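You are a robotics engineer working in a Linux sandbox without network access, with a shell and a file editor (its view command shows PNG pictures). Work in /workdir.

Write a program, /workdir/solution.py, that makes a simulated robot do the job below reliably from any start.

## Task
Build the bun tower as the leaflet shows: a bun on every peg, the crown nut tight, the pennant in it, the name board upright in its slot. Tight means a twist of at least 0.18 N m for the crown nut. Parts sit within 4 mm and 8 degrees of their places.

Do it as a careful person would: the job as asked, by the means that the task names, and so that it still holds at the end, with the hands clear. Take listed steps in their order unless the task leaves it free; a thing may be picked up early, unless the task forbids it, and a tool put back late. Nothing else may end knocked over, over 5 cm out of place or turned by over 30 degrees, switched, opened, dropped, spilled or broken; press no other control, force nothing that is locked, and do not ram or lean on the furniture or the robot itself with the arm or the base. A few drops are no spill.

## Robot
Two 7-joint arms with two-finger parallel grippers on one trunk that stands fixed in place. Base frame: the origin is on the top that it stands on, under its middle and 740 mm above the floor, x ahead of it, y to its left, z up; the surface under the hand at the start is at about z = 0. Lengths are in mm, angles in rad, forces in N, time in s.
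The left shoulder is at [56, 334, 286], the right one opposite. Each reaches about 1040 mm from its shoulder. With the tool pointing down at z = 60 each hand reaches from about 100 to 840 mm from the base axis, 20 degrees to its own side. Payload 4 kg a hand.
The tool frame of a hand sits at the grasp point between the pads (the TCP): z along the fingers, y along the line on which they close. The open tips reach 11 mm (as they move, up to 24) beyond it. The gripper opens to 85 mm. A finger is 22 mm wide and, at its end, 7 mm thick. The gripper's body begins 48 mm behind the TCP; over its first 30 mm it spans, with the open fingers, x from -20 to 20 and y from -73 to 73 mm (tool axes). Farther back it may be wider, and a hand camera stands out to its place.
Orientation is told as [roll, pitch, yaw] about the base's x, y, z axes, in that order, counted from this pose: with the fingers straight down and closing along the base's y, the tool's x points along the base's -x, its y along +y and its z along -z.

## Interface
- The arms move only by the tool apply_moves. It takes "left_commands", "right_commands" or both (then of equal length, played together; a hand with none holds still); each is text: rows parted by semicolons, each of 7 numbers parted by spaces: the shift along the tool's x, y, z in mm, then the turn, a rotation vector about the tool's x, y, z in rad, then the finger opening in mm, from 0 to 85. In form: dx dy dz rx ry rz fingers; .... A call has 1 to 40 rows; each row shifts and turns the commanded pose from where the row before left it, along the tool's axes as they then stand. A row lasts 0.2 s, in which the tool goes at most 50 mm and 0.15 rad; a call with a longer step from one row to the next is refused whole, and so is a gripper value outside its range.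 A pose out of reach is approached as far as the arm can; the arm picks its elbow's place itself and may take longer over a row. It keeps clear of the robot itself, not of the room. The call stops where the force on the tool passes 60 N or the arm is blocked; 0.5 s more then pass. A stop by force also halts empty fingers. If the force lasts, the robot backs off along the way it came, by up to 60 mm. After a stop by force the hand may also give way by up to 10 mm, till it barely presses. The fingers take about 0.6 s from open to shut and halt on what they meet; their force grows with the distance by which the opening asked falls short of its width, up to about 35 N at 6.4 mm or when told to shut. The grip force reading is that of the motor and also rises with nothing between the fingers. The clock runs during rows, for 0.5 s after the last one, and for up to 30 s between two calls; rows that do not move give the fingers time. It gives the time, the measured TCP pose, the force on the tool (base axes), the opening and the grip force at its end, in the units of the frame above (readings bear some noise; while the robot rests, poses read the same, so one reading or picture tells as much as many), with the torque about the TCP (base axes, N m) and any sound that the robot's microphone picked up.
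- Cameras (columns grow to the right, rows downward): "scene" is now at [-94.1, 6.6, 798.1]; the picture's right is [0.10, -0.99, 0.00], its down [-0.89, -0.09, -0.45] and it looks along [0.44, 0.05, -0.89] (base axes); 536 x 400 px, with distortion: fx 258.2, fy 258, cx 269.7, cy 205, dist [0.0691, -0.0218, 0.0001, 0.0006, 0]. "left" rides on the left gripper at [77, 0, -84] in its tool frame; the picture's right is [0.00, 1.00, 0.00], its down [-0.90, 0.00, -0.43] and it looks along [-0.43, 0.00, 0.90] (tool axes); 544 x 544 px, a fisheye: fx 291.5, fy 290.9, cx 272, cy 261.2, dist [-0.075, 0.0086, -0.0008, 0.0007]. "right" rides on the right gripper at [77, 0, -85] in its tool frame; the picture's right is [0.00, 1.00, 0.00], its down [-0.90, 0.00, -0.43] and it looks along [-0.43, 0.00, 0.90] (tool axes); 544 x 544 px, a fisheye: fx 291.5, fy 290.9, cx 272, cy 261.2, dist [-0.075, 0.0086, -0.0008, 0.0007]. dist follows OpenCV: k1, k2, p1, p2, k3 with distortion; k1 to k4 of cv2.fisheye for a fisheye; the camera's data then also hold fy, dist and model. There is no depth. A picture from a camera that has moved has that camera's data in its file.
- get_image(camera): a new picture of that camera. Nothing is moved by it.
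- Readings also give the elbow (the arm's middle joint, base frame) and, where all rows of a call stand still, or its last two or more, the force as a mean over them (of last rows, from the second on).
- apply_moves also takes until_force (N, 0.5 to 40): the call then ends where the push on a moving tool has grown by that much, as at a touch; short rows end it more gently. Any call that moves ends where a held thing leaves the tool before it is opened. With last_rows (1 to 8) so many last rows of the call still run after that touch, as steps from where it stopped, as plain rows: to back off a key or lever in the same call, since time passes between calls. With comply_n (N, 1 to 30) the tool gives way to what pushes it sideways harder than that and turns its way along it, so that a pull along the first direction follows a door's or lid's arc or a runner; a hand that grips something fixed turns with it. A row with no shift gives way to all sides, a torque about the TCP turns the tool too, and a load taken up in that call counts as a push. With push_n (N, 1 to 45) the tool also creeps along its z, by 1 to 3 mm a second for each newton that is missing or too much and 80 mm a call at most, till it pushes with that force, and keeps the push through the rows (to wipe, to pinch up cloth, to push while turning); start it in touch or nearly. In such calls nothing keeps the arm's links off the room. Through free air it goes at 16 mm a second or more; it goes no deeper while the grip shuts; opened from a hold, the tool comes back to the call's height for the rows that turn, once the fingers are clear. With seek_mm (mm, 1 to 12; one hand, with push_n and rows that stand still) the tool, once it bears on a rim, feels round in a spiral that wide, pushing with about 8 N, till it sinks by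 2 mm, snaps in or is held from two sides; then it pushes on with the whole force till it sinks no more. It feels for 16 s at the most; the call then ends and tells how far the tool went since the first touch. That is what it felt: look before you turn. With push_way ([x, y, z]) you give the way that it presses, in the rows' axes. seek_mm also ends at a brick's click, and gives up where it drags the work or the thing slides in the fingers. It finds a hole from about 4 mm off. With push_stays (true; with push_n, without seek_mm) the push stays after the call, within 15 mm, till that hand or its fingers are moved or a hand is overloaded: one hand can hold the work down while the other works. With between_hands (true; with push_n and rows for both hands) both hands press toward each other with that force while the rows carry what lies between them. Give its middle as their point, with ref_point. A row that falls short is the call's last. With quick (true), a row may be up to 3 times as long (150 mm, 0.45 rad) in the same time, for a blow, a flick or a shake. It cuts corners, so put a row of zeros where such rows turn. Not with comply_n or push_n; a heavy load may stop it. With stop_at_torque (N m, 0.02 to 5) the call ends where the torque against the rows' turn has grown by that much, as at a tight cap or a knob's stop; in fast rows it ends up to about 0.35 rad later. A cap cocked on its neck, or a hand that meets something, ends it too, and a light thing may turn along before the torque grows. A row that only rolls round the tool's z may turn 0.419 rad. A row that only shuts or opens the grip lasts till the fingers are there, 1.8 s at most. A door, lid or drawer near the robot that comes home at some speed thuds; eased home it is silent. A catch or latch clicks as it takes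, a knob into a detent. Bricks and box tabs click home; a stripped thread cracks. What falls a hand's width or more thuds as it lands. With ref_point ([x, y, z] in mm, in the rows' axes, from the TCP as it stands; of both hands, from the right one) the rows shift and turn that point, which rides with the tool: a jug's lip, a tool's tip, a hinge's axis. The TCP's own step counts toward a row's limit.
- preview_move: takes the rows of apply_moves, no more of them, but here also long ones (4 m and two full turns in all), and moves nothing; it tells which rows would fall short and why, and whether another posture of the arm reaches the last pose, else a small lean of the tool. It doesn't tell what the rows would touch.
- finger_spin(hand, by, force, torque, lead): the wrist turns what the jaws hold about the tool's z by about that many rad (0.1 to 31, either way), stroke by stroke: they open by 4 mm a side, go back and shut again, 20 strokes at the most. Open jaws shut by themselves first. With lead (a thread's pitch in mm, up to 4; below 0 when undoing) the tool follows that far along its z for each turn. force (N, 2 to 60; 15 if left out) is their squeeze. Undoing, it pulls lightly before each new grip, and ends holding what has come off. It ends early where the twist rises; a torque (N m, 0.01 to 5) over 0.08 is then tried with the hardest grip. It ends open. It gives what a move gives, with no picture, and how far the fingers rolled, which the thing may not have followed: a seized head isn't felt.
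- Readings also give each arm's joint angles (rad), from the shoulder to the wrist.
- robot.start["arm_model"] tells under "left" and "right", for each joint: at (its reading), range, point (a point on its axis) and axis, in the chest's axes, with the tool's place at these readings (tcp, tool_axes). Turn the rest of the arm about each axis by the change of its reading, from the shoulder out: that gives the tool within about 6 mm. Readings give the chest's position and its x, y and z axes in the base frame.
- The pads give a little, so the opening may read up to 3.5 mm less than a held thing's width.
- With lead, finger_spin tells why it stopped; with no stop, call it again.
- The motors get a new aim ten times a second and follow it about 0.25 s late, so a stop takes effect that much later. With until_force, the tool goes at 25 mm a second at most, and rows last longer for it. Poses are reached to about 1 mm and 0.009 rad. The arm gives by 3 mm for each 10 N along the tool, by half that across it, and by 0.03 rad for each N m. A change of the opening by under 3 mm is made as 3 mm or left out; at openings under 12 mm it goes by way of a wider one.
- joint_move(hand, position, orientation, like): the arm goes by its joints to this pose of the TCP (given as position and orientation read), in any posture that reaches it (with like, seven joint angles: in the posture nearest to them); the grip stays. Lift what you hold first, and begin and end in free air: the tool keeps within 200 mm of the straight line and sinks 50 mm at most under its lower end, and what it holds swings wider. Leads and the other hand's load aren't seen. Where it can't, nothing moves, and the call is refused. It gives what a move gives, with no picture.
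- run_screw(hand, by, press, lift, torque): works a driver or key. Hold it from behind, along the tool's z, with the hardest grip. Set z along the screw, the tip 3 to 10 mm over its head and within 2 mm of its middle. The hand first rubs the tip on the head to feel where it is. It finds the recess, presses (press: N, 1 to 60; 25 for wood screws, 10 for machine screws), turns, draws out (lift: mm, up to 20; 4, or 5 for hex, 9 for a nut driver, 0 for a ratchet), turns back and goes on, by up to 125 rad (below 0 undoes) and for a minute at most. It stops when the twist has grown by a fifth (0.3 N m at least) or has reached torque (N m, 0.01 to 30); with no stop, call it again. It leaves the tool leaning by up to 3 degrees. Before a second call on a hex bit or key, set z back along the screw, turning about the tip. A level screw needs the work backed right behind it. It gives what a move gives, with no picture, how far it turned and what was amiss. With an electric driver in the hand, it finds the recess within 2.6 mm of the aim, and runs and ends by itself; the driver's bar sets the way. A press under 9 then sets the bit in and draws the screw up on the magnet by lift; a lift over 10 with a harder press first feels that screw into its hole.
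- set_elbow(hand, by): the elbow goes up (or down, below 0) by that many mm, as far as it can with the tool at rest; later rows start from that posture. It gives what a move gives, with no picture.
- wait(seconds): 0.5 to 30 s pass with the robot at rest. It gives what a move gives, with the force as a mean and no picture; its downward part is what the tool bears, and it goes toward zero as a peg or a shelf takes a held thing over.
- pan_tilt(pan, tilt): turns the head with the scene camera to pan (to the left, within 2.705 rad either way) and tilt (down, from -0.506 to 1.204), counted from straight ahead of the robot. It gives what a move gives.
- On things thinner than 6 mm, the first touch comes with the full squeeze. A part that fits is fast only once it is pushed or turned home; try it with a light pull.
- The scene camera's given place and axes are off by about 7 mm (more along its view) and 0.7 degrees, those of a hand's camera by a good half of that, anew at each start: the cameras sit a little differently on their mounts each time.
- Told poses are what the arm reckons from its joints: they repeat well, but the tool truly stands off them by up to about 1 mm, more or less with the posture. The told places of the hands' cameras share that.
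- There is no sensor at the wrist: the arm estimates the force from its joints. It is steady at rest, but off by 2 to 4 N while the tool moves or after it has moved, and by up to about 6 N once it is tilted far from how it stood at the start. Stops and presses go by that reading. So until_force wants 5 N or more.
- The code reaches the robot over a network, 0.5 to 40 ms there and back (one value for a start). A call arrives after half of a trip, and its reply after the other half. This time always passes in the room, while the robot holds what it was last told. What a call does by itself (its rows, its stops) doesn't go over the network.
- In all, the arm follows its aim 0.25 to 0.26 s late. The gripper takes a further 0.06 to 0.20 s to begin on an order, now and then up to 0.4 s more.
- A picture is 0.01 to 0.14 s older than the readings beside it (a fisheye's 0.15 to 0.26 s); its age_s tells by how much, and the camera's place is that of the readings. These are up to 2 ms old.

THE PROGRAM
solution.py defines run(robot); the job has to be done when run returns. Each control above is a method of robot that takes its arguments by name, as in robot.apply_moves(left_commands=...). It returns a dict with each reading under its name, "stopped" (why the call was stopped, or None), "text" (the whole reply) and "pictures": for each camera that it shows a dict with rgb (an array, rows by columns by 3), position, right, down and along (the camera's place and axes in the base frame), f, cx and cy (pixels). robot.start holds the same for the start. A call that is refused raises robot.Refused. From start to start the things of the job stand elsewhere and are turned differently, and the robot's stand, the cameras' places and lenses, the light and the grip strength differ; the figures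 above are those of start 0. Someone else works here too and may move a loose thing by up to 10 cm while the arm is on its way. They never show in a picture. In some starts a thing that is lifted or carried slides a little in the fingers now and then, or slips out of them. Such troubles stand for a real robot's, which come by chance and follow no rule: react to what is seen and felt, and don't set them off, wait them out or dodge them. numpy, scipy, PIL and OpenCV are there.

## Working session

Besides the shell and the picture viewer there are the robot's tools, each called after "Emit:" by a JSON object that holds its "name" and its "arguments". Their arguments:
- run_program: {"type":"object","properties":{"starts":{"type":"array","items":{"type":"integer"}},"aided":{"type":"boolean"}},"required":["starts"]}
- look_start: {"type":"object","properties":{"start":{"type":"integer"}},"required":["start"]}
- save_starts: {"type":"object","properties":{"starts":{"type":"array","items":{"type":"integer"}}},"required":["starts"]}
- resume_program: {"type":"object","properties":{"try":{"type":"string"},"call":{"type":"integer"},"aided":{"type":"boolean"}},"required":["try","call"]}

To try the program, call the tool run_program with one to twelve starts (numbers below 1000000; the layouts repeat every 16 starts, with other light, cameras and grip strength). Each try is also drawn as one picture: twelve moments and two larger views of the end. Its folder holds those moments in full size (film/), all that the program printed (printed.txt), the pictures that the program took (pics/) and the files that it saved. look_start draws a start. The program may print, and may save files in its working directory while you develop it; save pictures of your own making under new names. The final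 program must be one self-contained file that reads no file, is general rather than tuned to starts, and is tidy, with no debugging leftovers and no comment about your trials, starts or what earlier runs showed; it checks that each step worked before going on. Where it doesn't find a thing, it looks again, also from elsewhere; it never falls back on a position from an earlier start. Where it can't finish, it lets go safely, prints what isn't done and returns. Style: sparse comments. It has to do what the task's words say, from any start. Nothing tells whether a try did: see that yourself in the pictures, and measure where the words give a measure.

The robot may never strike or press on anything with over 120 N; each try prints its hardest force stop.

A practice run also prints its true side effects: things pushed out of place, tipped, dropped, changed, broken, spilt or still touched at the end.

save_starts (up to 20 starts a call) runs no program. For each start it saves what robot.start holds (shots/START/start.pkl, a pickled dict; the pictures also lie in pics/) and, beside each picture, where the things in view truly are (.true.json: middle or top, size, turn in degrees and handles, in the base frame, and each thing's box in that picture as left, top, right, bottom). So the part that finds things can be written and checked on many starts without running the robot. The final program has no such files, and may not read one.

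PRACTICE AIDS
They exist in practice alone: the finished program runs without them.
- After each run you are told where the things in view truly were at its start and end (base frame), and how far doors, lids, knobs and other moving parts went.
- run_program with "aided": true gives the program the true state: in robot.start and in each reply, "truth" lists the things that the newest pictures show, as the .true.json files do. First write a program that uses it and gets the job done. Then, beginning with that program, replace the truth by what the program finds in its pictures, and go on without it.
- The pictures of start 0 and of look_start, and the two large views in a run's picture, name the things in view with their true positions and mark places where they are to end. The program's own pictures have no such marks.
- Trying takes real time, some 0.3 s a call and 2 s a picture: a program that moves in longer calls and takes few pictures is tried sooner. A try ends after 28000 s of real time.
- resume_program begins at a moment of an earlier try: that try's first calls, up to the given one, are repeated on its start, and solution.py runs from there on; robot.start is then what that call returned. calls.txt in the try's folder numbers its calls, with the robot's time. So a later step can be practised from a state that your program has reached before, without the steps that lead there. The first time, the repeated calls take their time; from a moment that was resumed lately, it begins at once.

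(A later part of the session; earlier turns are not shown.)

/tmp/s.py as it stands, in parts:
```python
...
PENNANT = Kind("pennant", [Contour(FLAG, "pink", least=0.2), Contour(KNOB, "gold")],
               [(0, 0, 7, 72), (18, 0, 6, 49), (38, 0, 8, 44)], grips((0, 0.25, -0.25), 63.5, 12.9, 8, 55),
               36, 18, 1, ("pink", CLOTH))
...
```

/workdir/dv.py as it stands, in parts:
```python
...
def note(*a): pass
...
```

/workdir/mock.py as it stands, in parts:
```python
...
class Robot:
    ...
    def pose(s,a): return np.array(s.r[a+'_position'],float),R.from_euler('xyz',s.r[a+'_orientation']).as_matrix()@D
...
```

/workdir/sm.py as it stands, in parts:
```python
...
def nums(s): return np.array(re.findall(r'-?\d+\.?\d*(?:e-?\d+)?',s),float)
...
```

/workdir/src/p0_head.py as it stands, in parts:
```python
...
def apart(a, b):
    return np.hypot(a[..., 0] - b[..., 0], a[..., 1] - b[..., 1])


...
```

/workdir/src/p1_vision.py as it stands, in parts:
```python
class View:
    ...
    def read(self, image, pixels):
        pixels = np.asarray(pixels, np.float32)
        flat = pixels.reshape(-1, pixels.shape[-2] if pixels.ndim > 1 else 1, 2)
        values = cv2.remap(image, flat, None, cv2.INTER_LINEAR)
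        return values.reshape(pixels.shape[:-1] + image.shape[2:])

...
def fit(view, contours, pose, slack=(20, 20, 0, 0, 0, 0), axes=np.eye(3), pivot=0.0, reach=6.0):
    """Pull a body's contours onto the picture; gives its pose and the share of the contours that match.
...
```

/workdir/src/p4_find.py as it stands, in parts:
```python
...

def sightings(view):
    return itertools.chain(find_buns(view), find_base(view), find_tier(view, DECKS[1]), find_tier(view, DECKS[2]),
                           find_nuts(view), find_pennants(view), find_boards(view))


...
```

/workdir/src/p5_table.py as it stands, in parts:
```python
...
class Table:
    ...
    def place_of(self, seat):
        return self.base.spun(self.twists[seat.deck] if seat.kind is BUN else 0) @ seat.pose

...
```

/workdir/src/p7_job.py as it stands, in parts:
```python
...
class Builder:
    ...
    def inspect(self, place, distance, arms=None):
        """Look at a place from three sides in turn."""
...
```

```bash
cd /workdir && cat src/p5_table.py src/p6_plan.py
```

```text
class Thing:
    serials = itertools.count()

    def __init__(self, kind, pose):
        self.kind, self.pose, self.serial = kind, pose, next(self.serials)
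        self.picture, self.coarseness, self.votes, self.best_vote, self.inspected = None, np.inf, 0.0, 0.0, False

    def could_be(self, kind, pose):
        small = (kind.part or kind).turns == FACINGS
        reach = 30 if kind is self.kind or small else 75
        return kind.name == self.kind.name and apart(pose.position, self.pose.position) < reach

    def update(self, view, kind, pose, score):
        """Take a sighting in; False if it has the thing lying another way than a better one had."""
        size = view.pixel_size(pose.position)
        vote = score / max(size, 0.8)
        if kind is not self.kind and vote < self.best_vote:
            return False
        moved = kind is not self.kind or apart(pose.position, self.pose.position) > 3 + 5 * size
        if moved or size < max(1.2 * self.coarseness, 0.9):
            self.kind, self.pose, self.coarseness = kind, pose, size
        self.picture, self.votes, self.best_vote = view.picture, self.votes + vote, max(self.best_vote, vote)
        return True

    def shows_in(self, view):
        """Whether the thing is in a close picture, if not by the search of the whole picture, then by its outline."""
        kind = self.kind
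        if self.picture is not view.picture and kind is not BOARD:
            if kind.part:
                _, pose, share = fit_fallen(view, kind, self.pose)
            else:
                pose, share = fit(view, kind.contours, self.pose, (4, 4, 0, 0, 0, 0.1 * (kind is PENNANT)), reach=4)
            if share > (0.64 if kind is NUT else 0.5):
                self.update(view, kind, pose, share)
        return self.picture is view.picture


def cylinders(kind, pose):
    body = np.array(kind.body, float)
    tops = pose.carry(body[:, [0, 1, 3]])
    return np.c_[tops[:, :2], body[:, 2], tops[:, 2]]


def distance_to(points, posts):
    side = apart(points[..., None, :], posts) - posts[:, 2]
    over = points[..., None, 2] - posts[:, 3]
    distance = np.hypot(np.maximum(side, 0), np.maximum(over, 0)) + np.minimum(np.maximum(side, over), 0)
    return distance.min(axis=-1, initial=500.0)


class Table:
    """The loose parts, the tower as far as it is built, and the space that has been seen to be free."""
    CELL = 10.0
    VOXELS = np.float32(np.mgrid[-300:850:CELL, -1250:950:CELL, CELL:300:CELL]).transpose(1, 2, 3, 0)
    AHEAD = np.array([heading(angle) for angle in np.linspace(-0.9, 0.9, 19)])

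    def __init__(self):
        self.free = np.zeros(self.VOXELS.shape[:3], bool)
        self.doubts = np.zeros(self.VOXELS.shape[:3], int)
        self.far_edge = self.room = None
        self.things, self.built, self.mislaid = [], [], None
        self.base, self.heading_known, self.twists = None, True, [0.0] * len(DECKS)

    @property
    def level(self):
        return sum(seat.kind.name in TIERS for seat in self.built)

    def carve(self, view, seen=()):
        """Whatever lies on a line of sight to bare wood or to a known thing is free."""
        clear = cv2.medianBlur(np.uint8(view.mask["wood"]), 3)
        for thing, pose in seen:
            for x, y, radius, top in cylinders(thing.kind, pose):
                hull = view.project(lathe((radius + 7, 0), (radius + 7, top + 3)) + (x, y, 0))
                cv2.fillConvexPoly(clear, cv2.convexHull(np.int32(hull)), 1)
        clear = cv2.erode(clear, np.ones((5, 5), np.uint8), borderValue=0)
        lit = cv2.erode(cv2.medianBlur(np.uint8(1 - view.mask["dark"]), 7), np.ones((9, 9), np.uint8), borderValue=0)
        open_question = ~self.free
        points = self.VOXELS[open_question]
        pixels = view.project(points).T[::-1]
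        below = points[:, 2] < view.position[2] - 0.4 * apart(points, view.position)
        self.free[open_question] = below & (ndimage.map_coordinates(clear, pixels, order=0) > 0)
        self.doubts[open_question] += below & (ndimage.map_coordinates(lit, pixels, order=0) > 0)
        top = self.VOXELS[:, :, 0][ndimage.binary_opening(self.free[:, :, 0], iterations=2)]
        self.far_edge, self.room = (top @ self.AHEAD.T).max(axis=0, initial=0.0), None

    def solid(self):
        """Voxels that were in sight more than once, never proved free, and stand on others like them."""
        solid = ~self.free & (self.doubts > 1)
        for z in range(1, solid.shape[2]):
            overhang = (np.ones((1, 1)), np.ones((3, 3)), None)[z % 3]
            solid[:, :, z] &= ndimage.binary_dilation(solid[:, :, z - 1], overhang)
        return solid

    def take_in(self, view):
        """Update everything from the picture of an empty hand; gives the things seen, with their poses in it."""
        self.things = [thing for thing in self.things if not self.is_gone(view, thing)]
        if self.base:
            self.follow_tower(view)
        found = [sighting for sighting in sightings(view) if not self.base or not (
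            sighting.kind is BASE or self.hidden_by_tower(view, sighting.pose.position + 20 * UP))]
        seen = {}
        for kind, pose, score in itertools.chain(found, self.strays(view) if self.mislaid else ()):
            near = [thing for thing in self.things if thing.could_be(kind, pose)]
            if not near:
                near = [Thing(kind, pose)]
                self.things += near
            if near[0].update(view, kind, pose, score):
                seen[near[0]] = pose
        self.carve(view, seen.items())
        return seen.items()

    def strays(self, view):
        """Sightings of the mislaid kind of part where it may have fallen: on the table or on the top deck."""
        part, deck = self.mislaid, DECKS[self.level]
        face = deck.seat + deck.face

        def has_room(place):
            if place[2] > 1:
                buns = [self.place_of(seat).position for seat in self.built if seat.kind is BUN and seat.deck == self.level]
                return 20 < apart(place, self.base.position) < deck.radius and all(apart(place, bun) > 32 for bun in buns)
            near = apart(self.VOXELS[:, :, 0], place) < 35
            was_bare = near.any() and self.free[near, 0].mean() > 0.4
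            return (was_bare or part.turns < FACINGS) and not self.hidden_by_tower(view, place + 12 * UP)

        def plausible(place):
            stamped = part is BUN and view.share("red", lathe((4, 30), (8, 30), (12, 30)) + place) > 0.06
            return has_room(place) and not stamped

        if part is BUN:
            yield from (sighting for sighting in find_buns(view, face) if has_room(sighting.pose.position))
        for z in (0, face):
            yield from find_fallen(view, part, z, plausible)

    @staticmethod
    def is_gone(view, thing):
        *_, radius, top = thing.kind.body[0]
        probes = thing.pose.carry(circle(0.4 * radius, 0.85 * top))
        return thing.kind.turns > 2 and view.pixel_size(probes[0]) < 1.6 and view.share("wood", probes) > 0.85

    def hidden_by_tower(self, view, point):
        return distance_to(np.linspace(point, view.position, 60), self.tower(rod=False)).min() < 0

    def candidates(self, kind):
        things = [thing for thing in self.things if thing.kind.name == kind.name]
        most = max((thing.votes for thing in things), default=0)
        if kind is not BUN:
            return sorted(things, key=lambda thing: -thing.votes)[:1]
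        return sorted(things, key=lambda t: (t.votes < 0.1 * most, apart(t.pose.position, self.base.position)))

    def forget(self, thing):
        self.things = [other for other in self.things if other is not thing]

    def deck(self, level):
        return self.base @ Pose.upright(UP * DECKS[level].seat, DECKS[level].first + self.twists[level])

    def place_of(self, seat):
        return self.base.spun(self.twists[seat.deck] if seat.kind is BUN else 0) @ seat.pose

    def tower(self, rod=True):
        if not self.base:
            return np.zeros((0, 4))
        posts = np.vstack([cylinders(BASE, self.base)] + [cylinders(s.kind, self.place_of(s)) for s in self.built])
        return posts if rod else posts[posts[:, 2] > 10]

    def follow_tower(self, view, trust=0.7):
        """Measure the top deck anew and move the whole tower with it; False if it does not show well enough."""
        level = self.level
        deck, before = DECKS[level], self.deck(level)
        size = view.pixel_size(before.position)
        pose, share = fit(view, deck.kind.contours, before, (6, 6, 0, 0, 0, 0), reach=5)
        if share < 0.3:
            discs = [pose for pose, _ in find_discs(view, deck, deck.seat, 0.3)]
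            if not discs or apart(discs[0].position, before.position) > 130:
                return False
            pose = Pose(discs[0].position, before.rotation)
        shift = pose.position - before.position
        if np.linalg.norm(shift) > 3 + 5 * size:
            self.base, self.heading_known = self.base.shifted(shift), False
        elif size < 1.15:
            turn = deck_turn(view, deck, pose, [s.peg for s in self.built if s.deck == level and s.kind is BUN])
            turn *= trust if abs(turn) < 0.06 else 1
            self.base = self.base.shifted(shift * (trust + 0.2)).spun(0 if level else turn)
            self.twists[level] += turn if level else 0
        if not self.heading_known:
            faced, score = face_slot(view, self.base.position)
            if score > 0.55:
                self.base, self.heading_known = faced, True
        return True

    def follow_slot(self, view):
        pose, share = fit(view, SLOT, self.base @ SLOT_PLACE, (5, 5, 0, 0, 0, 0.08), reach=6)
        if share > 0.5:
            self.base = pose @ SLOT_PLACE.inverse()
        return share > 0.5 or self.follow_tower(view)

    def clearance(self, shape, poses, ignore=None, floor=0.0):
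        """How far a shape of spheres stays from everything, at each of the poses."""
        if self.room is None:
            self.room = ndimage.distance_transform_edt(~self.solid(), sampling=self.CELL)
        points = np.array([pose.carry(shape[:, :3]) for pose in poses])
        posts = np.vstack([self.tower()] + [cylinders(t.kind, t.pose) for t in self.things if t is not ignore])
        posts = posts[(posts[:, 3] > floor + 1) & (apart(posts[:, None], points[:, 0]).min(axis=1) < 300)]
        cells = np.moveaxis((points - self.VOXELS[0, 0, 0]) / self.CELL, -1, 0)
        unknown = ndimage.map_coordinates(self.room, cells, order=1, mode="nearest")
        unknown = np.where(points[..., 2] < 300, unknown, np.inf)
        wall = (self.far_edge - points @ self.AHEAD.T).min(axis=-1) + 15
        return (np.minimum.reduce([distance_to(points, posts), unknown, wall]) - shape[:, 3]).min(axis=1)


Pick = namedtuple("Pick", "effort thing arm grip facing")
HOVER, LOOK_UNDER, LIFT = 70.0, 55.0, 60.0
RELAY = 12.0  # the effort of setting a part down on the way and taking it anew
MOST_TILT = 0.85  # let go with less tilt than this, a round part drops onto its foot


def backed(pose, by):
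    return pose.shifted(-by * pose.rotation[:, 2])


def grasp(part, grip, facing):
    """The tool's pose for a grip on a part."""
    rotation, tip = tool_axes(facing, grip.lean), finger_tip(grip.width)
    offset = part.rotation[:, 2] * grip.height - rotation[:, 2] * (tip - grip.depth)
    corner = offset[2] - tip * np.cos(grip.lean) - 11 * abs(np.sin(grip.lean))
    return Pose(part.position + offset + UP * max(grip.floor - corner, 0), rotation)


def stance(kind, hold):
    """A held part brought as nearly upright as the hand can lean: the table under it, in the tool's frame, and its tilt."""
    lean = np.arctan2(-hold.rotation[0, 2], -hold.rotation[2, 2])
    tool = Pose(np.zeros(3), tool_axes(0, np.clip(lean, -1.45, 1.12)))
    part = tool @ hold
    floor = min(part.position[2] - kind.body[0][2] * np.sin(part.tilt), lowest(HAND_BODY, tool) - 5)
    return tool.inverse() @ Pose.upright((*part.position[:2], floor), part.yaw), part.tilt


def goes_straight_in(kind, pose):
    """Whether a part, taken as it is, sits in the fingers exactly enough to be seated."""
    return not kind.part or kind.part.turns < 3 and pose.tilt < 0.06


def part_shape(kind):
    """Small spheres that fill a part's outline."""
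    grid = box(*2 * [range(-84, 85, 14)], (4, 18, 32, 46))
    return np.c_[grid, np.full(len(grid), 6)][distance_to(grid, np.array(kind.body, float)) < 2]


class Planner:
    def __init__(self, table, arms):
        self.table, self.arms, self.failures = table, arms, []

    def effort(self, arm, shape, poses, **options):
        """How awkward it is to go through the poses; infinite if they cannot be used."""
        spare = min(arm.spare_reach(pose) for pose in poses)
        usable = spare > 0 and lowest(shape, poses[0]) > 0
        room = self.table.clearance(shape, poses, **options).min() if usable else 0
        if room < 1:
            return np.inf
        turn = abs(arm.polar(poses[0])[2])
        failed = sum(who is arm and np.linalg.norm(where.position - poses[0].position) < 130
                     and np.linalg.norm(rotation_vector(where.rotation.T @ poses[0].rotation)) < 0.5
                     for who, where in self.failures)
        crowding = max(1 - apart(backed(poses[0], 250).position, arm.shoulder * (1, -1, 1)) / 190, 0)
        strain = 0.15 * turn + 5 * max(turn - 2.5, 0) + max(1 - spare / 50, 0) ** 2
        return 12 / (room + 2) + strain + 10 * crowding + 3 * failed

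    def picking(self, arm, thing, tool):
        poses = [tool, backed(tool, HOVER / 2), backed(tool, HOVER), tool.raised(LIFT)]
        return self.effort(arm, hand_shape(thing.kind.opening), poses, ignore=thing, floor=thing.pose.position[2])

    def seating(self, arm, seat, tool):
        kind = seat.kind
        if tool.rotation[2, 2] > (-0.98 if kind is NUT else -0.6) or kind is NUT and abs(arm.polar(tool)[2]) > 1.6:
            return np.inf
        poses = [tool, backed(tool, HOVER / 2), backed(tool, HOVER), tool.raised(kind.entry / 2),
                 tool.raised(kind.entry + LOOK_UNDER)]
        return self.effort(arm, hand_shape(kind.opening), poses, floor=self.table.place_of(seat).position[2])

    def righting(self, arm, thing, tool, seat):
        """The effort of going on from a grip on a fallen part."""
        kind, hold = seat.kind, tool.inverse() @ thing.pose @ thing.kind.lie
        if goes_straight_in(thing.kind, thing.pose):
            tools = (self.table.place_of(seat).spun(turn) @ hold.inverse() for turn in headings(kind.turns))
            return min(self.seating(arm, seat, tool) for tool in tools)
        _, tilt = stance(kind, hold)
        return 6 * tilt if kind.turns > 2 and tilt < MOST_TILT else np.inf

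    def pick(self, thing, seat):
        """The easiest way to take a thing so that it can be seated or righted; failing that, to take it at all."""
        kind, target = thing.kind, self.table.place_of(seat)
        facings, options = headings(kind.sides), []
        for arm, (rank, grip) in itertools.product(self.arms, enumerate(kind.grips)):
            if 0.3 * rank > min((option.effort for option in options), default=np.inf) - 1.5:
                continue
            tools = [grasp(thing.pose, grip, thing.pose.yaw + facing) for facing in facings]
            picks = np.array([self.picking(arm, thing, tool) for tool in tools])
            if picks.min() < np.inf and not kind.part:
                seats = [self.seating(arm, seat, grasp(target, grip, target.yaw + facing)) for facing in facings]
                seats = np.tile(np.reshape(seats, (kind.turns, -1)).min(axis=0), kind.turns)
            for k in np.flatnonzero(picks < np.inf):
                onward = self.righting(arm, thing, tools[k], seat) if kind.part else seats[k]
                effort = picks[k] + min(onward, np.inf if kind is PENNANT else RELAY) + 0.3 * rank
                options.append(Pick(effort, thing, arm, grip, thing.pose.yaw + facings[k]))
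        return min((option for option in options if option.effort < np.inf), key=lambda o: o.effort, default=None)

    def turn_to_seat(self, load, seat):
        """Which of its equal headings a held part is best seated in; None if it has to be set down first."""
        tools = {turn: load.tool_for(self.table.place_of(seat), turn) for turn in headings(seat.kind.turns)}
        efforts = {turn: self.seating(load.arm, seat, tool) for turn, tool in tools.items()}
        best = min(efforts, key=efforts.get)
        return best if efforts[best] < RELAY and goes_straight_in(load.taken_as, load.origin) else None

    def spare_place(self, arm, kind, hold, seat):
        """A tool pose that sets a held part down on bare table, from where it can be taken on toward its seat."""
        radius = max(np.hypot(x, y) + radius for x, y, radius, _ in kind.body)
        bare = ndimage.binary_erosion(self.table.free[:, :, 0], iterations=int(radius / self.table.CELL) + 3)
        spots = self.table.VOXELS[::3, ::3, 0][bare[::3, ::3]] * (1, 1, 0)
        ball = np.array([(0, 0, 10, radius + 30)])
        spots = spots[self.table.clearance(ball, [Pose.upright(spot) for spot in spots]) > 0]
        strain = sum(np.maximum(abs(apart(spots, other.shoulder) - 450) - 100, 0) for other in self.arms)
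        options = []
        for spot in spots[np.argsort(strain + 0.4 * apart(spots, arm.pose.position))][:300:3]:
            things = [Thing(kind, Pose.upright(spot, turn)) for turn in headings(12)]
            efforts = [self.picking(arm, thing, thing.pose @ hold.inverse()) for thing in things]
            for k in np.argsort(efforts)[:12 if kind.sides == 2 else 1]:
                if efforts[k] < np.inf:
                    onward = self.pick(things[k], seat)
                    options.append((efforts[k] + (onward.effort if onward else 3 * RELAY), things[k].pose @ hold.inverse()))
            if sum(effort < RELAY for effort, _ in options) > 8:
                break
        return min(options, key=lambda option: option[0])[1] if options else None

    def viewpoint(self, arms, place, distance, facing):
        """An arm and a pose from which its camera looks at a place, from about the side `facing`."""
        options = []
        for arm, aside, lean, back in itertools.product(arms, (0, 0.5, -0.5), (0.3, 0, 0.55, -0.3), (0, 60)):
            pose = backed(Pose(place, tool_axes(facing + aside, lean)), distance + back)
            amiss = abs(aside) + 2 * abs(lean - 0.3) + back / 50
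            options.append((self.effort(arm, hand_shape(85), [pose]) + amiss, arm, pose))
        effort, arm, pose = min(options, key=lambda option: option[0])
        return (arm, pose) if effort < 6 else None

    def route(self, arm, shape, goal):
        """The lowest path to the goal that keeps well clear of everything."""
        routes = []
        least = max(arm.aim.position[2], goal.position[2])
        for height, straighten in itertools.product(np.arange(least, max(least + 1, 420), 25), (0, 1)):
            poses = arm.path(goal, height, straighten)
            ends = [Pose(position, pose.rotation) for pose, other in ((poses[0], arm.aim), (poses[-2], goal))
                    for position in np.linspace(pose.position, other.position, 8, endpoint=False)]
            across, vertical = (self.table.clearance(shape, part) for part in (poses[:-1], ends))
            spare = min(arm.spare_reach(pose) for pose in poses[1:])
            lack = max(24 - across.min(), 0) + 3 * max(-vertical.min(), -across.min(), 0) + 0.3 * max(-15 - spare, 0)
            routes.append((lack + 0.01 * height + 0.1 * straighten, poses))
            if not lack:
                break
        return min(routes, key=lambda route: route[0])[1]
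```

```bash
cd /workdir && cat src/p7_job.py; cat mk.sh devlog.py guard.py sab.py sm.py
```

```text
class Load:
    """A part in a hand; `hold` is its pose in the tool's frame."""

    def __init__(self, arm, thing):
        self.arm, self.width, self.refusals = arm, arm.gap, 0
        self.kind, self.taken_as, self.origin = thing.kind.part or thing.kind, thing.kind, thing.pose
        view = arm.picture()
        middle = arm.pose.inverse().carry(thing.pose.carry(UP * thing.kind.grips[0].height))
        centred = thing.pose.shifted(-arm.pose.rotation[:, 1] * middle[1])
        turn = 0.05 * (self.kind.turns < 3)
        pose, _ = fit(view, thing.kind.contours, centred, (2, 2, 0, 0, 0, turn), reach=2.5)
        self.hold = arm.pose.inverse() @ pose @ thing.kind.lie
        self.bias = self.measure(view)[0].inverse() @ self.hold

    def measure(self, view):
        """The part's pose in the tool's frame; it is taken to have tipped only where a mere slide fits worse."""
        tool, pivot = self.arm.pose, self.kind.grips[0].height
        slid, tipped = (fit(view, self.kind.contours, tool @ self.hold, (0, 0.7, 5, 0.2 * tip, tip, 0.2 * tip),
                            tool.rotation, pivot, reach=4) for tip in (0, 0.15))
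        pose, share = tipped if tipped[1] > slid[1] + 0.1 else slid
        return tool.inverse() @ pose, share

    def follow(self, view):
        """Take up any slide in the fingers; False if the part no longer sits where it can be seated."""
        seen, share = self.measure(view)
        change = self.hold.inverse() @ seen @ self.bias
        note("in hand", change.position, rotation_vector(change.rotation) * 1000, round(share, 2))
        if share > 0.4 and (np.linalg.norm(change.position) > 1.0 or change.tilt > 0.03):
            self.hold = seen @ self.bias
        if self.kind.name in TIERS:
            turn = peg_turn(view, TIERS[self.kind.name], self.arm.pose @ self.hold, 0.25)
            note("tier turn", turn and round(np.degrees(turn), 1))
            self.hold = self.hold.spun(turn or 0.0)
        return share > 0.4

    def tool_for(self, place, turn=0.0):
        return place.spun(turn) @ self.hold.inverse()

    def resting(self):
        """The kind as which the part is set down, and its hold as such: upright where it will stand, else as it lay."""
        if self.taken_as.part and self.kind.turns > 2:
            hold, tilt = stance(self.kind, self.hold)
            if tilt < MOST_TILT + 0.1:
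                return self.kind, hold
        return self.taken_as, self.hold @ self.taken_as.lie.inverse()

    def shape(self):
        part = part_shape(self.kind)
        return np.vstack([hand_shape(self.width), np.c_[self.hold.carry(part[:, :3]), part[:, 3]]])


class Builder:
    # (azimuth, distance from the shoulder, turn of the hand), mirrored for the left arm
    STATIONS = {"left": [(0.65, 430, -2.3), (0.15, 500, 0), (-0.2, 380, 2.2)],
                "right": [(0.9, 420, 2.2), (0.55, 520, 0.3), (0, 380, -2), (-0.55, 500, 0), (-1.2, 450, 0)]}
    MORE_STATIONS = [(azimuth, radius, turn) for radius, turn in ((560, 1.6), (300, 0), (560, -1.6), (400, 2.6))
                     for azimuth in (-1.5, -1.0, -0.5, 0, 0.5, 1.0, 1.4)]

    def __init__(self, robot):
        self.robot = robot
        self.arms = [Arm(robot, "left"), Arm(robot, "right")]
        self.table = Table()
        self.planner = Planner(self.table, self.arms)
        self.load = self.seat = None
        self.parked, self.screwed = set(), 0.0

    def build(self):
        self.survey()
        for self.seat in leaflet():
            self.table.mislaid = None
            self.persist(self.fill, 24, f"the {self.seat.kind.name} could not be seated")
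            if self.seat.kind is NUT:
                self.persist(self.tighten, 4, "the crown nut could not be tightened")

    def persist(self, step, tries, failure):
        for _ in range(tries):
            try:
                if step(self.seat):
                    return
            except Setback as setback:
                print(f"{self.seat.kind.name}: {setback}")
        raise Unfinished(failure)

    def fill(self, seat):
        """One more step toward having a part on its seat; True once it is there."""
        if not self.load:
            self.fetch(seat)
        else:
            self.load.arm.move(rest=3)
            if not self.holds():
                return self.recover(seat)
        return self.install(seat)

    # Moving and looking

    def travel(self, arm, goal):
        for other in self.arms:
            if other is not arm and other not in self.parked:
                self.park(other)
        self.parked.discard(arm)
        self.go(arm, goal)

    def go(self, arm, goal):
        shape = self.load.shape() if self.load and self.load.arm is arm else hand_shape(arm.opening)
        if abs(arm.joints[2]) > 1.1:
            arm.raise_elbow()
        if not arm.move(*self.planner.route(arm, shape, goal), rest=2):
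            if not self.load or self.holds():
                self.planner.failures.append((arm, goal))
            raise Setback(f"the {arm.name} arm stopped on its way")

    def park(self, arm):
        poses = [arm.station(azimuth, 380, 1.0, 360) for azimuth in (-1.3, -1.6, -1.9)]
        try:
            self.go(arm, next((pose for pose in poses if self.is_open(pose)), poses[-1]))
        except Setback:
            if arm.polar(arm.pose)[0] * arm.inward > -0.6:
                raise
        self.parked.add(arm)

    def is_open(self, pose):
        return self.table.clearance(hand_shape(85), [pose])[0] > 15

    def study(self, arm, view):
        arm.calibrate(view, self.table.take_in(view))
        return view

    def look(self, arm):
        return self.study(arm, arm.picture())

    def visit(self, arm, pose):
        """Look from a pose; None if it cannot be reached."""
        try:
            arm.opening = 85.0
            self.travel(arm, pose)
        except Setback:
            return None
        return self.look(arm)

    def inspect(self, place, distance, arms=None):
        """Look at a place from three sides in turn."""
        for side in (0.0, 2.1, -2.1):
            nearest = min(arms or self.arms, key=lambda arm: apart(arm.shoulder, place))
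            found = self.planner.viewpoint(arms or self.arms, place, distance, bearing(place - nearest.shoulder) + side)
            view = found and self.visit(*found)
            if view:
                yield view

    def survey(self):
        pictures = self.robot.start["pictures"]
        scene = View(pictures["scene"])
        self.table.carve(scene)
        taken = [(arm, pictures[arm.name]) for arm in self.arms]
        for arm, picture in taken:
            self.study(arm, View(picture))
            arm.move(arm.aim.raised(max(340 - arm.aim.position[2], 0)))
        for arm in self.arms:
            for station in self.STATIONS[arm.name]:
                pose = arm.station(*station, 335)
                view = self.is_open(pose) and self.visit(arm, pose)
                taken += [(arm, view.picture)] if view else []
            buns = [thing.pose.position for thing in self.table.things if thing.kind is BUN]
            if buns:
                handy = arm.shoulder + 430 * heading(0.5 * arm.inward)
                views = self.inspect(min(buns, key=lambda place: apart(place, handy)), 150, [arm])
                taken += [(arm, view.picture) for view in views]

        # Start afresh, now that it is known how the cameras sit.
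        self.table = self.planner.table = Table()
        self.table.carve(scene)
        mounts = {arm: arm.mount for arm in self.arms}
        for arm in self.arms:
            arm.marks.clear()
        for arm, picture in taken:
            self.study(arm, View(picture, mounts[arm]))
        base = self.search(BASE)[0]
        self.table.things.remove(base)
        self.table.base = base.pose

    def trace(self, kind, *places):
        """Look at the places in turn till one more part of a kind is known, however it lies."""
        self.table.mislaid = kind
        known = set(self.table.things)
        for place in places:
            for _ in self.inspect(place * (1, 1, 0), 220):
                pass
            if any(thing.kind.name == kind.name and thing.votes > 0.9 for thing in set(self.table.things) - known):
                return

    def search(self, kind):
        """The loose things of a kind; if none is known, look all over the table."""
        stations = itertools.product(reversed(self.arms), self.MORE_STATIONS)
        while not self.table.candidates(kind):
            self.table.mislaid = self.table.base and kind
            arm, station = next(stations, (None, None))
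            if not arm:
                raise Unfinished(f"no {kind.name} is to be found")
            pose = arm.station(*station, 290)
            if self.is_open(pose):
                self.visit(arm, pose)
        return self.table.candidates(kind)

    # Taking a part

    def choose(self, seat):
        picks = []
        for thing in self.search(seat.kind)[:5]:
            pick = self.planner.pick(thing, seat)
            if pick and (pick.effort < 4 or thing.pose.position[2] > 20):
                return pick
            picks += [pick] if pick else []
        return min(picks, key=lambda pick: pick.effort, default=None)

    def fetch(self, seat):
        pick = self.choose(seat)
        thing = pick.thing if pick else self.search(seat.kind)[0]
        if not pick or pick.effort > RELAY and not thing.inspected:
            # What seems to be in the way may only be space that has not been seen yet.
            thing.inspected = True
            for place in (thing.pose.position, self.table.base.position):
                for _ in self.inspect(place, 340):
                    pass
            pick = self.choose(seat)
        if not pick:
            self.table.forget(thing)
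            self.trace(seat.kind, thing.pose.position)
            raise Setback("no way to take it was seen")
        self.take(pick, seat)

    def take(self, pick, seat):
        _, thing, arm, grip, facing = pick
        kind = thing.kind
        note("take", kind.name, thing.pose.position, arm.name, grip.lean, round(wrap(facing), 2), round(pick.effort, 1), "FALLEN %d" % np.degrees((thing.pose @ kind.lie).tilt) if kind.part else "")
        arm.opening = kind.opening
        planned = grasp(thing.pose, grip, facing)
        self.travel(arm, backed(planned, HOVER))
        if not thing.shows_in(self.look(arm)):
            self.table.forget(thing)
            if seat.kind is not BUN and not any(t.votes > 0.7 for t in self.table.candidates(seat.kind)):
                self.trace(seat.kind, thing.pose.position)
            raise Setback("it is not where it was")
        goal = grasp(thing.pose, grip, facing + wrap(thing.pose.yaw - facing, np.pi) * (kind.sides == 2))
        moved = thing.kind is not kind or np.linalg.norm(goal.position - planned.position) > 12
        if moved or self.planner.picking(arm, thing, goal) == np.inf:
            raise Setback("it has to be taken another way")
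        reached = arm.move(backed(goal, HOVER - 10), goal, step=5, until_force=9)
        reached = reached or np.linalg.norm(arm.pose.position - goal.position) < 2.5
        if reached:
            arm.fingers(0)
        if not reached or abs(arm.gap - grip.width) > (0.3 * grip.width if kind.part is BUN else 3):
            arm.fingers(kind.opening)
            arm.move(backed(arm.pose, HOVER), rest=2)
            self.planner.failures.append((arm, goal))
            self.look(arm)
            raise Setback("the fingers did not close on it")
        self.table.forget(thing)
        self.load = Load(arm, thing)
        if not arm.move(arm.aim.raised(5), arm.aim.raised(20), arm.aim.raised(LIFT), step=15) or not self.holds():
            raise Setback("it did not come up")

    def holds(self):
        return self.load.arm.gap > 0.62 * self.load.width

    def recover(self, seat):
        """Find a part that has left the fingers; True if it dropped onto its seat."""
        arm, origin, place = self.load.arm, self.load.origin.position, self.table.place_of(seat)
        here = arm.pose.position
        print(f"{seat.kind.name}: it fell from the fingers")
        self.load = None
        arm.fingers(seat.kind.opening)
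        if apart(here, place.position) < 40:
            self.table.built.append(seat)
            if any(sits_at(view, seat.kind, self.table.place_of(seat)) for view in self.inspect(place.position, 190)):
                return True
            self.table.built.pop()
        self.trace(seat.kind, here, (here + origin) / 2, place.position, origin)
        return False

    # Seating a part

    def install(self, seat):
        load, arm, kind = self.load, self.load.arm, seat.kind
        turn = self.planner.turn_to_seat(load, seat)
        if turn is None or load.refusals > 1:
            return self.set_aside(seat)
        hover = load.tool_for(self.table.place_of(seat), turn).raised(kind.entry + LOOK_UNDER)
        note("install", kind.name, seat.peg, self.table.place_of(seat).position)
        self.travel(arm, hover)
        view = arm.picture()
        if not load.follow(view):
            load.refusals = 2
            raise Setback("it has shifted in the fingers")
        if not (self.table.follow_slot(view) if kind is BOARD else self.table.follow_tower(view, 0.35)):
            note("T?")
        goal = load.tool_for(self.table.place_of(seat), turn)
        note("tower", True, self.table.base.position, np.degrees([self.table.base.yaw, *self.table.twists[1:]]), goal.position - hover.position)
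        if apart(goal.position, hover.position) > 12:
            raise Setback("its seat is not where it was")
        if not (self.find_slot(goal) if kind is BOARD else self.insert(goal)):
            load.refusals += 1
            arm.move(arm.aim.raised(hover.position[2] - arm.aim.position[2]), step=15)
            raise Setback("it did not go in")
        if kind is BUN and seat.deck:
            self.square_tier(seat)
        self.let_go()
        return self.confirm(arm, seat)

    def lower(self, arm, goal, entry, aside=(0, 0)):
        """Straight down till the part bears, slowly where it enters and where it lands; gives the height left."""
        heights, height = [], arm.aim.position[2] - goal.position[2]
        while height > -3:
            height -= 5 if 12 < height < entry - 6 or height > entry + 10 else 2
            heights.append(height)
        if heights:
            place = arm.aim.position[:2] + aside
            arm.move(*(Pose(np.r_[place, goal.position[2] + z], arm.aim.rotation) for z in heights), until_force=6)
        return arm.pose.position[2] - goal.position[2]

    def aim_above(self, goal, height):
        """Bring the held part over its seat, making up for what the arm falls short by."""
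        arm, hold, above = self.load.arm, self.load.hold, goal.raised(height + 2)
        arm.move(above, step=12, rest=1)
        miss = (arm.pose @ hold).position - (above @ hold).position
        twist = rotation_vector(arm.pose.rotation @ above.rotation.T) * UP
        arm.move(Pose(arm.aim.position - 0.8 * miss * (1, 1, 0) - 2 * UP, turned(-0.6 * twist) @ above.rotation))

    def press_home(self, goal):
        """Lower again and again, giving way sideways, while the part still sinks; gives the height left."""
        arm, left = self.load.arm, np.inf
        at_rest = arm.force
        while True:
            aside = np.clip(0.35 * (arm.force - at_rest)[:2], -1.2, 1.2)
            before, left = left, self.lower(arm, goal, self.load.kind.entry, aside)
            note("left", round(left, 1))
            if not self.holds():
                raise Setback("it left the fingers")
            if left < 0.8 or before - left < 0.5:
                return left

    def insert(self, goal):
        arm, kind = self.load.arm, self.load.kind
        self.aim_above(goal, kind.entry + 6)
        if self.press_home(goal) < (0.8 if kind is NUT else 3.5):
            return True
        arm.move(rest=2, push_n=6, seek_mm=4, push_way=(-UP @ arm.aim.rotation).round(4).tolist())
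        return self.press_home(goal) < (1.3 if kind is NUT else 4.5)

    def find_slot(self, goal):
        """Try the board at small steps round the slot; feeling for it would tip the board in the fingers."""
        arm = self.load.arm
        steps = np.vstack([box(np.arange(-3, 4) * 1.2, [0], [0]), box((-1.8, -0.6, 0.6, 1.8), (-1.3, 1.3), [0])])
        for step in sorted(steps, key=np.linalg.norm):
            self.aim_above(goal.shifted(self.table.base.rotation @ step), BOARD.entry + 4)
            left = self.press_home(goal)
            if abs(left) < 4.5:
                return True
            arm.move(arm.aim.raised(BOARD.entry + 6 - left), step=8)
        return False

    def square_tier(self, seat):
        """A tier turns freely on the rod: take it by the bun just set to where the leaflet has it."""
        arm, ideal = self.load.arm, self.table.base @ seat.pose
        along = unit(np.cross(UP, ideal.position - self.table.base.position))
        shift = along @ (ideal.position - (arm.pose @ self.load.hold).position)
        note("square", round(shift, 1))
        if abs(shift) > 0.8:
            arm.move(arm.aim.shifted(along * (shift + 0.5 * np.sign(shift))).raised(1), step=2, rest=1)
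            self.table.twists[seat.deck] = 0.0

    def let_go(self):
        arm, opening = self.load.arm, self.load.kind.opening
        self.load = None
        arm.fingers(opening)
        self.withdraw(arm)

    @staticmethod
    def withdraw(arm):
        arm.move(backed(arm.aim, 10), backed(arm.aim, HOVER), step=20, rest=2)

    def put_down(self, seat):
        """Set the held part on the table, or the pennant back into its rack; gives the place."""
        arm, (kind, hold) = self.load.arm, self.load.resting()
        goal = self.load.tool_for(self.load.origin) if kind is PENNANT else self.planner.spare_place(arm, kind, hold, seat)
        if goal is None:
            goal = self.load.tool_for(self.load.origin @ self.load.taken_as.lie)
        note("down", (goal @ hold).position, "lying" if kind.part else "")
        self.travel(arm, goal.raised(35))
        self.lower(arm, goal, 0)
        self.let_go()
        return (goal @ hold).position

    def set_aside(self, seat):
        arm, known = self.load.arm, set(self.table.things)
        tumbled = self.load.taken_as.part
        place = self.put_down(seat)
        if not tumbled:
            self.look(arm)
        if not any(thing.kind is seat.kind for thing in set(self.table.things) - known):
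            self.trace(seat.kind, place)
        return False

    def confirm(self, arm, seat):
        colour, patch = seat.kind.patch
        self.table.built.append(seat)
        place = self.table.place_of(seat).position
        for view in itertools.chain([self.look(arm)], self.inspect(place, 190)):
            note("confirm", round(float(view.share(colour, self.table.place_of(seat).carry(patch))), 2), sits_at(view, seat.kind, self.table.place_of(seat)))
            if view.share(colour, self.table.place_of(seat).carry(patch)) > 0.3:
                return True
        self.table.built.pop()
        self.trace(seat.kind, place)
        raise Setback("it is not on its seat")

    def tighten(self, seat):
        """Spin the nut down its thread; True once it bears the twist asked for at the height where it belongs."""
        place = self.table.place_of(seat)
        tools = [grasp(place, NUT.grips[0], facing) for facing in headings(FACINGS)]
        arm, tool = min(itertools.product(self.arms, tools),
                        key=lambda way: self.planner.seating(way[0], seat, way[1]) + (way[0] in self.parked))
        arm.opening = NUT.opening
        self.travel(arm, tool.raised(HOVER))
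        self.look(arm)
        tool = tool.shifted(self.table.place_of(seat).position - place.position)
        tight = tool.position[2] + NUT_TIGHT - NUT_LOOSE
        height = tool.position[2] - self.screwed
        twisted = False
        if arm.move(tool.raised(HOVER - 10), tool.raised(-self.screwed), step=5, until_force=9):
            while not twisted and height > tight - 4:
                arm.move(tool.raised(height - tool.position[2]), step=3, rest=1)
                twisted = arm.spin(12.6)
                note("spin", arm.pose.position, arm.reply["stopped"], arm.reply.get("fingers rolled"))
                if height - arm.pose.position[2] < 0.5 and not twisted:
                    break
                height = arm.pose.position[2]
            if twisted and height > tight + 3.5:
                arm.spin(-6.3)
                twisted = False
            self.screwed = min(tool.position[2] - arm.pose.position[2], NUT_LOOSE - NUT_TIGHT)
        arm.fingers(NUT.opening)
        self.withdraw(arm)
        if not twisted:
            self.planner.failures.append((arm, tool))
        return twisted

    def finish(self):
        if self.load:
            with contextlib.suppress(Setback):
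                self.put_down(self.seat)
        for arm in self.arms:
            with contextlib.suppress(Setback):
                self.park(arm)


def run(robot):
    builder = Builder(robot)
    try:
        builder.build()
        print("The bun tower is built.")
    except (Unfinished, robot.Refused) as reason:
        missing = Counter(seat.kind.name for seat in list(leaflet())[len(builder.table.built):])
        print(f"Not done: {reason}. Not on the tower: " + ", ".join(f"{n} x {name}" for name, n in missing.items()))
    builder.finish()
#!/bin/sh
# ./mk.sh [extra dev files]
cd /workdir; cat src/p*.py > /tmp/s.py; echo "def note(*a): return a" >> /tmp/s.py; python3 lint.py /tmp/s.py; cat src/p*.py devlog.py "$@" guard.py > solution.py; python3 lint.py solution.py | grep undefined


import time as _time
_LOG = open('log.txt', 'w', buffering=1)
np.set_printoptions(precision=1, suppress=True, linewidth=200)
def log(*a): print(*a, file=_LOG)
_move = Arm.move
def _logged(self, *poses, **k):
    ok = _move(self, *poses, **k)
    goal = poses[-1] if poses else self.aim
    std = ('position','orientation','force','moment','finger_gap','finger_force','joint angles','elbow','mean force')
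    ex = [l for l in self.reply['text'].split('\n') if not l.startswith(tuple(a+'_'+b+':' for a in('left','right') for b in std)+('chest','head','t:','left joints','right joints','truth'))]
    e = np.array(self.reply[self.name+'_elbow'])
    log(f"  {self.reply['t']:.0f}", self.name[0], goal.position, 'err', self.pose.position-goal.position, (rotation_vector(self.pose.rotation@goal.rotation.T)*1000).round().astype(int),
        'F', self.force, 'g', self.gap, 'q %.1f %.1f %.1f' % tuple(self.reply[self.name+'_joint angles'][i] for i in (2, 5, 6)), 'SEEK' if 'seek_mm' in k else '', ' | '.join(l.replace('the force on the tool changed by as much as was asked','TOUCH@').split('@')[0][:200] for l in ex))
    return ok
Arm.move = _logged
def note(*a): log(*[np.round(x,1) if isinstance(x,np.ndarray) else x for x in a])
def print(*a, **k):
    import builtins
    builtins.print(*a, **k)
    if not k: builtins.print('##', *a, file=_LOG)
_look = Builder.look
def _lk(self, arm):
    v = _look(self, arm)
    log('  look', arm.name[0], arm.mount, ' '.join(f'{t.kind.name[:3]}({t.pose.position[0]:.1f},{t.pose.position[1]:.1f})' for t in self.table.things if t.picture is v.picture and t.kind is not BUN), sum(t.kind is BUN for t in self.table.things))
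    return v
Builder.look = _lk
_run = run
def run(robot):
    import resource
    _run(robot)
    log('mem', resource.getrusage(resource.RUSAGE_SELF).ru_maxrss // 1000, 'cpu', round(_time.process_time()))


_run2 = run
def run(robot):
    import traceback, builtins
    try: _run2(robot)
    except Exception as e:
        log(traceback.format_exc()); builtins.print('CRASH', repr(e)[:150], [f.lineno for f in traceback.extract_tb(e.__traceback__)][-3:])


# dev only: let parts fall on purpose, to practise the recovery
class _Sab:
    def __init__(self, robot): self._r = robot; self.fuse = None; self.truth = {}
    def __getattr__(self, n): return getattr(self._r, n)
    def get_image(self, **k):
        r = self._r.get_image(**k)
        if r.get('truth') is not None:
            import json
            open('truth.jsonl', 'a').write(json.dumps({'pos': list(map(float, r['pictures'][k['camera']]['position'])), 'truth': r['truth']}, default=float) + '\n')
        return r
    def apply_moves(self, **k):
        key = next(n for n in k if n.endswith('_commands')); rows = [r.split() for r in k[key].split(';')]
        moving = any(abs(float(x)) > 1e-4 for r in rows for x in r[:6])
        if self.fuse is None or float(rows[0][6]) > 0 or not moving or 'push_n' in k: return self._r.apply_moves(**k)
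        if self.fuse >= len(rows):
            self.fuse -= len(rows); return self._r.apply_moves(**k)
        n, self.fuse = self.fuse, None
        rows = (rows + [['0'] * 7] * 3)[:n + 3]
        rows = [r[:6] + ['85' if i >= n else '0'] for i, r in enumerate(rows)] + [['0'] * 7] * 4
        r = dict(self._r.apply_moves(**{key: ';'.join(' '.join(x) for x in rows[:40])}))
        r['stopped'] = 'the held thing left the tool'; r['text'] += '\nDROPPED'
        return r
"""short summary of a run's log: python3 sm.py runs/NNN_start*"""
import sys,re,numpy as np
def nums(s): return np.array(re.findall(r'-?\d+\.?\d*(?:e-?\d+)?',s),float)
for d in sys.argv[1:]:
    out=[];cur=''
    for l in open(d+'/log.txt'):
        if l.startswith('take'):
            m=re.match(r'take (\w\w\w).*\] (\w)\w+ (\S+) \S+ (\S+)',l); out.append(cur); cur=f'{m[1]}:{m[2]}{m[3] if m[3]!="0" else ""}'
        elif l.startswith('in hand'):
            v=nums(l)
            if np.linalg.norm(v[:3])>1.2 or np.linalg.norm(v[3:6])>30 or v[6]<.5: cur+=f' H({v[0]:.1f},{v[1]:.1f},{v[2]:.1f}|{v[3]:.0f},{v[4]:.0f},{v[5]:.0f}|{v[6]})'
        elif l.startswith('tower False'): cur+=' T?'
        elif l.startswith('left'): cur+=' %.0f'%nums(l)[0] if abs(nums(l)[0])>1.5 else ' .'
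        elif 'SEEK' in l: cur+=' S'
        elif l.startswith('square') and abs(nums(l)[0])>2: cur+=' q%.0f'%nums(l)[0]
        elif l.startswith('tier turn'): cur+=' t'+l.split()[-1]
        elif l.startswith('spin'): cur+=' sp%.0f'%nums(l)[2]
        elif l.startswith('confirm'):
            v=nums(l)
            if np.linalg.norm(v[:2])>2 or v[3]<.5: cur+=f' C({v[0]},{v[1]}|{v[3]})'
        elif l.startswith('##'): cur+=' <'+l.split(': ')[-1].strip()[:26]+'>'
    print(d.split('/')[-1],' | '.join(out+[cur]))
```

```bash
cd /workdir && cat ed.py && python3 - <<'E'
from ed import *
import re
s=open('src/p4_find.py').read()
s=s.replace('''def sightings(view):''','''def sits_at(view, kind, pose):
    """Whether a part's outline shows where it would if the part stood at a pose."""
    play = 0.1 * (kind is PENNANT)
    seen, share = fit(view, kind.contours, pose, (3, 3, 0, play, play, play), reach=4)
    note("sits", seen.position - pose.position, round(share, 2))
    return share > 0.5 and apart(seen.position, pose.position) < 3


def sightings(view):''')
open('src/p4_find.py','w').write(s)
s=open('src/p7_job.py').read()
s=s.replace('''            if any(sits_at(view, seat.kind, self.table.place_of(seat)) for view in self.inspect(place.position, 190)):
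                return True
''','''            if any(sits_at(view, seat.kind, self.table.place_of(seat)) for view in self.inspect(place.position, 190)):
                self.table.things = [t for t in self.table.things if apart(t.pose.position, place.position) > 15]
                return True
''')
open('src/p7_job.py','w').write(s)
s=open('sm.py').read()
s=s.replace('''        elif l.startswith('tower False'): cur+=' T?'
''','''        elif l.startswith('T?'): cur+=' T?'
        elif l.startswith('down'): cur+=' DOWN'+('-lying' if 'lying' in l else '')
        elif 'DROPPED' in l: cur+=' DROP'
''').replace('''        elif l.startswith('confirm'):
            v=nums(l)
''','''        elif l.startswith('confirm'):
            if nums(l)[0]<0.5: cur+=' c%.2f'%nums(l)[0]
        elif l.startswith('sits'):
            v=nums(l)
''').replace('''if m[3]!="0" else ""}'
''','''if m[3]!="0" else ""}'+('F'+l.split()[-1] if 'FALLEN' in l else '')
''')
open('sm.py','w').write(s)
E
./mk.sh; cat mock.py; ls keep runs | head -40
```

```text
def sub(p, *pairs):
    p='/workdir/src/'+p; s=open(p).read()
    for a,b in zip(pairs[::2],pairs[1::2]):
        assert s.count(a)==1,(p,a,s.count(a))
        s=s.replace(a,b)
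    open(p,'w').write(s)
def between(p,a,b,new):
    p='/workdir/src/'+p; s=open(p).read(); i=s.index(a); j=s.index(b,i+1) if b else len(s)
    open(p,'w').write(s[:i]+new+s[j:])
unused globals []
long lines [] lines 1565
"""crash test: python3 mock.py RUN [max pictures] -- kinematics only, pictures = nearest saved one"""
import sys,os,glob,json,pickle,numpy as np,cv2,runpy,gc
from scipy.spatial.transform import Rotation as R
run=sys.argv[1]; most=int(sys.argv[2]) if len(sys.argv)>2 else 150
F=sorted(glob.glob(f'/workdir/keep/{run}/pics/*.png')); J={f:json.load(open(f[:-4]+'.json')) for f in F}
def pic(f): return dict(J[f],rgb=cv2.imread(f)[...,::-1].copy())
D=np.diag([-1.,1,-1])
class Enough(BaseException): pass
class Robot:
    class Refused(Exception): pass
    def __init__(s):
        s.start=pickle.load(open(f'/workdir/shots/{int(run.split("start")[1])%16}/start.pkl','rb')); s.r=dict(s.start); s.n=0
        for c in s.start['pictures']:
            f=[f for f in F if f.endswith(f'000_{c}.png')]
            if f: s.start['pictures'][c]=pic(f[0])
    def pose(s,a): return np.array(s.r[a+'_position'],float),R.from_euler('xyz',s.r[a+'_orientation']).as_matrix()@D
    def apply_moves(s,**k):
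        key=[n for n in k if n.endswith('_commands')][0]; a=key[:-9]; p,Q=s.pose(a); rows=k[key].split(';'); assert 0<len(rows)<=40
        for row in rows:
            v=np.array(row.split(),float); assert np.linalg.norm(v[:3])<=50 and np.linalg.norm(v[3:6])<=.15 and 0<=v[6]<=85,row
            p=p+Q@v[:3]; Q=Q@R.from_rotvec(v[3:6]).as_matrix()
        g=v[6]
        if g==0:
            f=sys._getframe()
            while f and 'grip' not in f.f_locals: f=f.f_back
            g=f.f_locals['grip'].width if f else (0 if ' 85;' in k[key] else s.r[a+'_finger_gap'])
        s.r=dict(s.r,**{a+'_position':p,a+'_orientation':R.from_matrix(Q@D).as_euler('xyz'),a+'_finger_gap':g,a+'_joint angles':[0]*7},stopped=None,text='',t=s.r['t']+.2*len(rows)); return s.r
    def get_image(s,camera):
        s.n+=1
        if s.n>most: raise Enough
        p,Q=s.pose(camera); c=p+Q@[77,0,-84]; al=Q@[-.43,0,.9]
        f=min((f for f in F if f.endswith(camera+'.png')),key=lambda f:np.linalg.norm(c-J[f]['position'])+150*np.linalg.norm(al-J[f]['along']))
        return {'pictures':{camera:pic(f)},'text':'','stopped':None,'truth':[]}
    def set_elbow(s,**k): return s.r
    def finger_spin(s,hand,**k):
        s.r=dict(s.r,stopped='the twist at the wrist rose',**{'fingers rolled':k['by'],hand+'_position':s.pose(hand)[0]-[0,0,7.5*np.sign(k['by'])]}); return s.r
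os.makedirs('/tmp/mock',exist_ok=True); os.chdir('/tmp/mock')
try: runpy.run_path('/workdir/solution.py')['run'](Robot())
except Enough: print('enough')
keep:
020_start17
020_start18
020_start20
020_start23
020_start26
020_start28
023_start19
023_start21
023_start24
023_start29
023_start30

runs:
002_start1
003_start0
004_start0
005_start0
006_start0
007_start0
008_start0
009_start0
010_start0
011_start0
012_start0
013_start0
014_start15
014_start3
014_start6
014_start9
015_start0
015_start9
016_start0
016_start15
016_start3
016_start9
017_start15
018_start15
019_start17
019_start18
```

```bash
cd /workdir && time python3 mock.py 020_start23 110; python3 sm.py /tmp/mock
```

```text
bun: it has shifted in the fingers
bun: it has shifted in the fingers
bun: it has shifted in the fingers
bun: it has shifted in the fingers
bun: it has shifted in the fingers
bun: it is not where it was
bun: it has shifted in the fingers
bun: it has shifted in the fingers
bun: it has shifted in the fingers
bun: it is not where it was
bun: it is not where it was
bun: it has shifted in the fingers
bun: it has shifted in the fingers
bun: it is not where it was
Not done: the bun could not be seated. Not on the tower: 12 x bun, 1 x wide tier, 1 x small tier, 1 x crown nut, 1 x pennant, 1 x name board
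mock  | bun:l H(-0.0,-0.0,-0.1|-0,0,0|0.0) <it has shifted in the fing> DOWN | bun:l H(-0.0,-0.0,-0.0|-0,0,0|0.0) <it has shifted in the fing> DOWN | bun:l H(-0.0,-0.0,-0.0|0,-0,0|0.0) <it has shifted in the fing> DOWN | bun:l H(-0.0,0.0,-0.0|-0,0,-0|0.0) <it has shifted in the fing> DOWN | bun:l H(-0.0,-0.0,-0.0|0,0,0|0.0) <it has shifted in the fing> DOWN | bun:l <it is not where it was> | bun:l H(-0.0,-0.0,-0.0|0,0,-0|0.0) <it has shifted in the fing> DOWN | bun:l H(-0.0,0.0,-0.0|-0,-0,0|0.0) <it has shifted in the fing> DOWN | bun:l H(-0.0,0.0,-0.0|0,-0,0|0.0) <it has shifted in the fing> DOWN | bun:r <it is not where it was> | bun:r <it is not where it was> | bun:l H(-0.0,-0.0,-0.0|0,-0,-0|0.0) <it has shifted in the fing> DOWN | bun:l H(-0.0,-0.0,-0.0|0,0,-0|0.0) <it has shifted in the fing> DOWN | bun:r <it is not where it was> <12 x bun, 1 x wide tier, 1>
real	1m42.265s
user	1m50.896s
sys	0m0.848s
```

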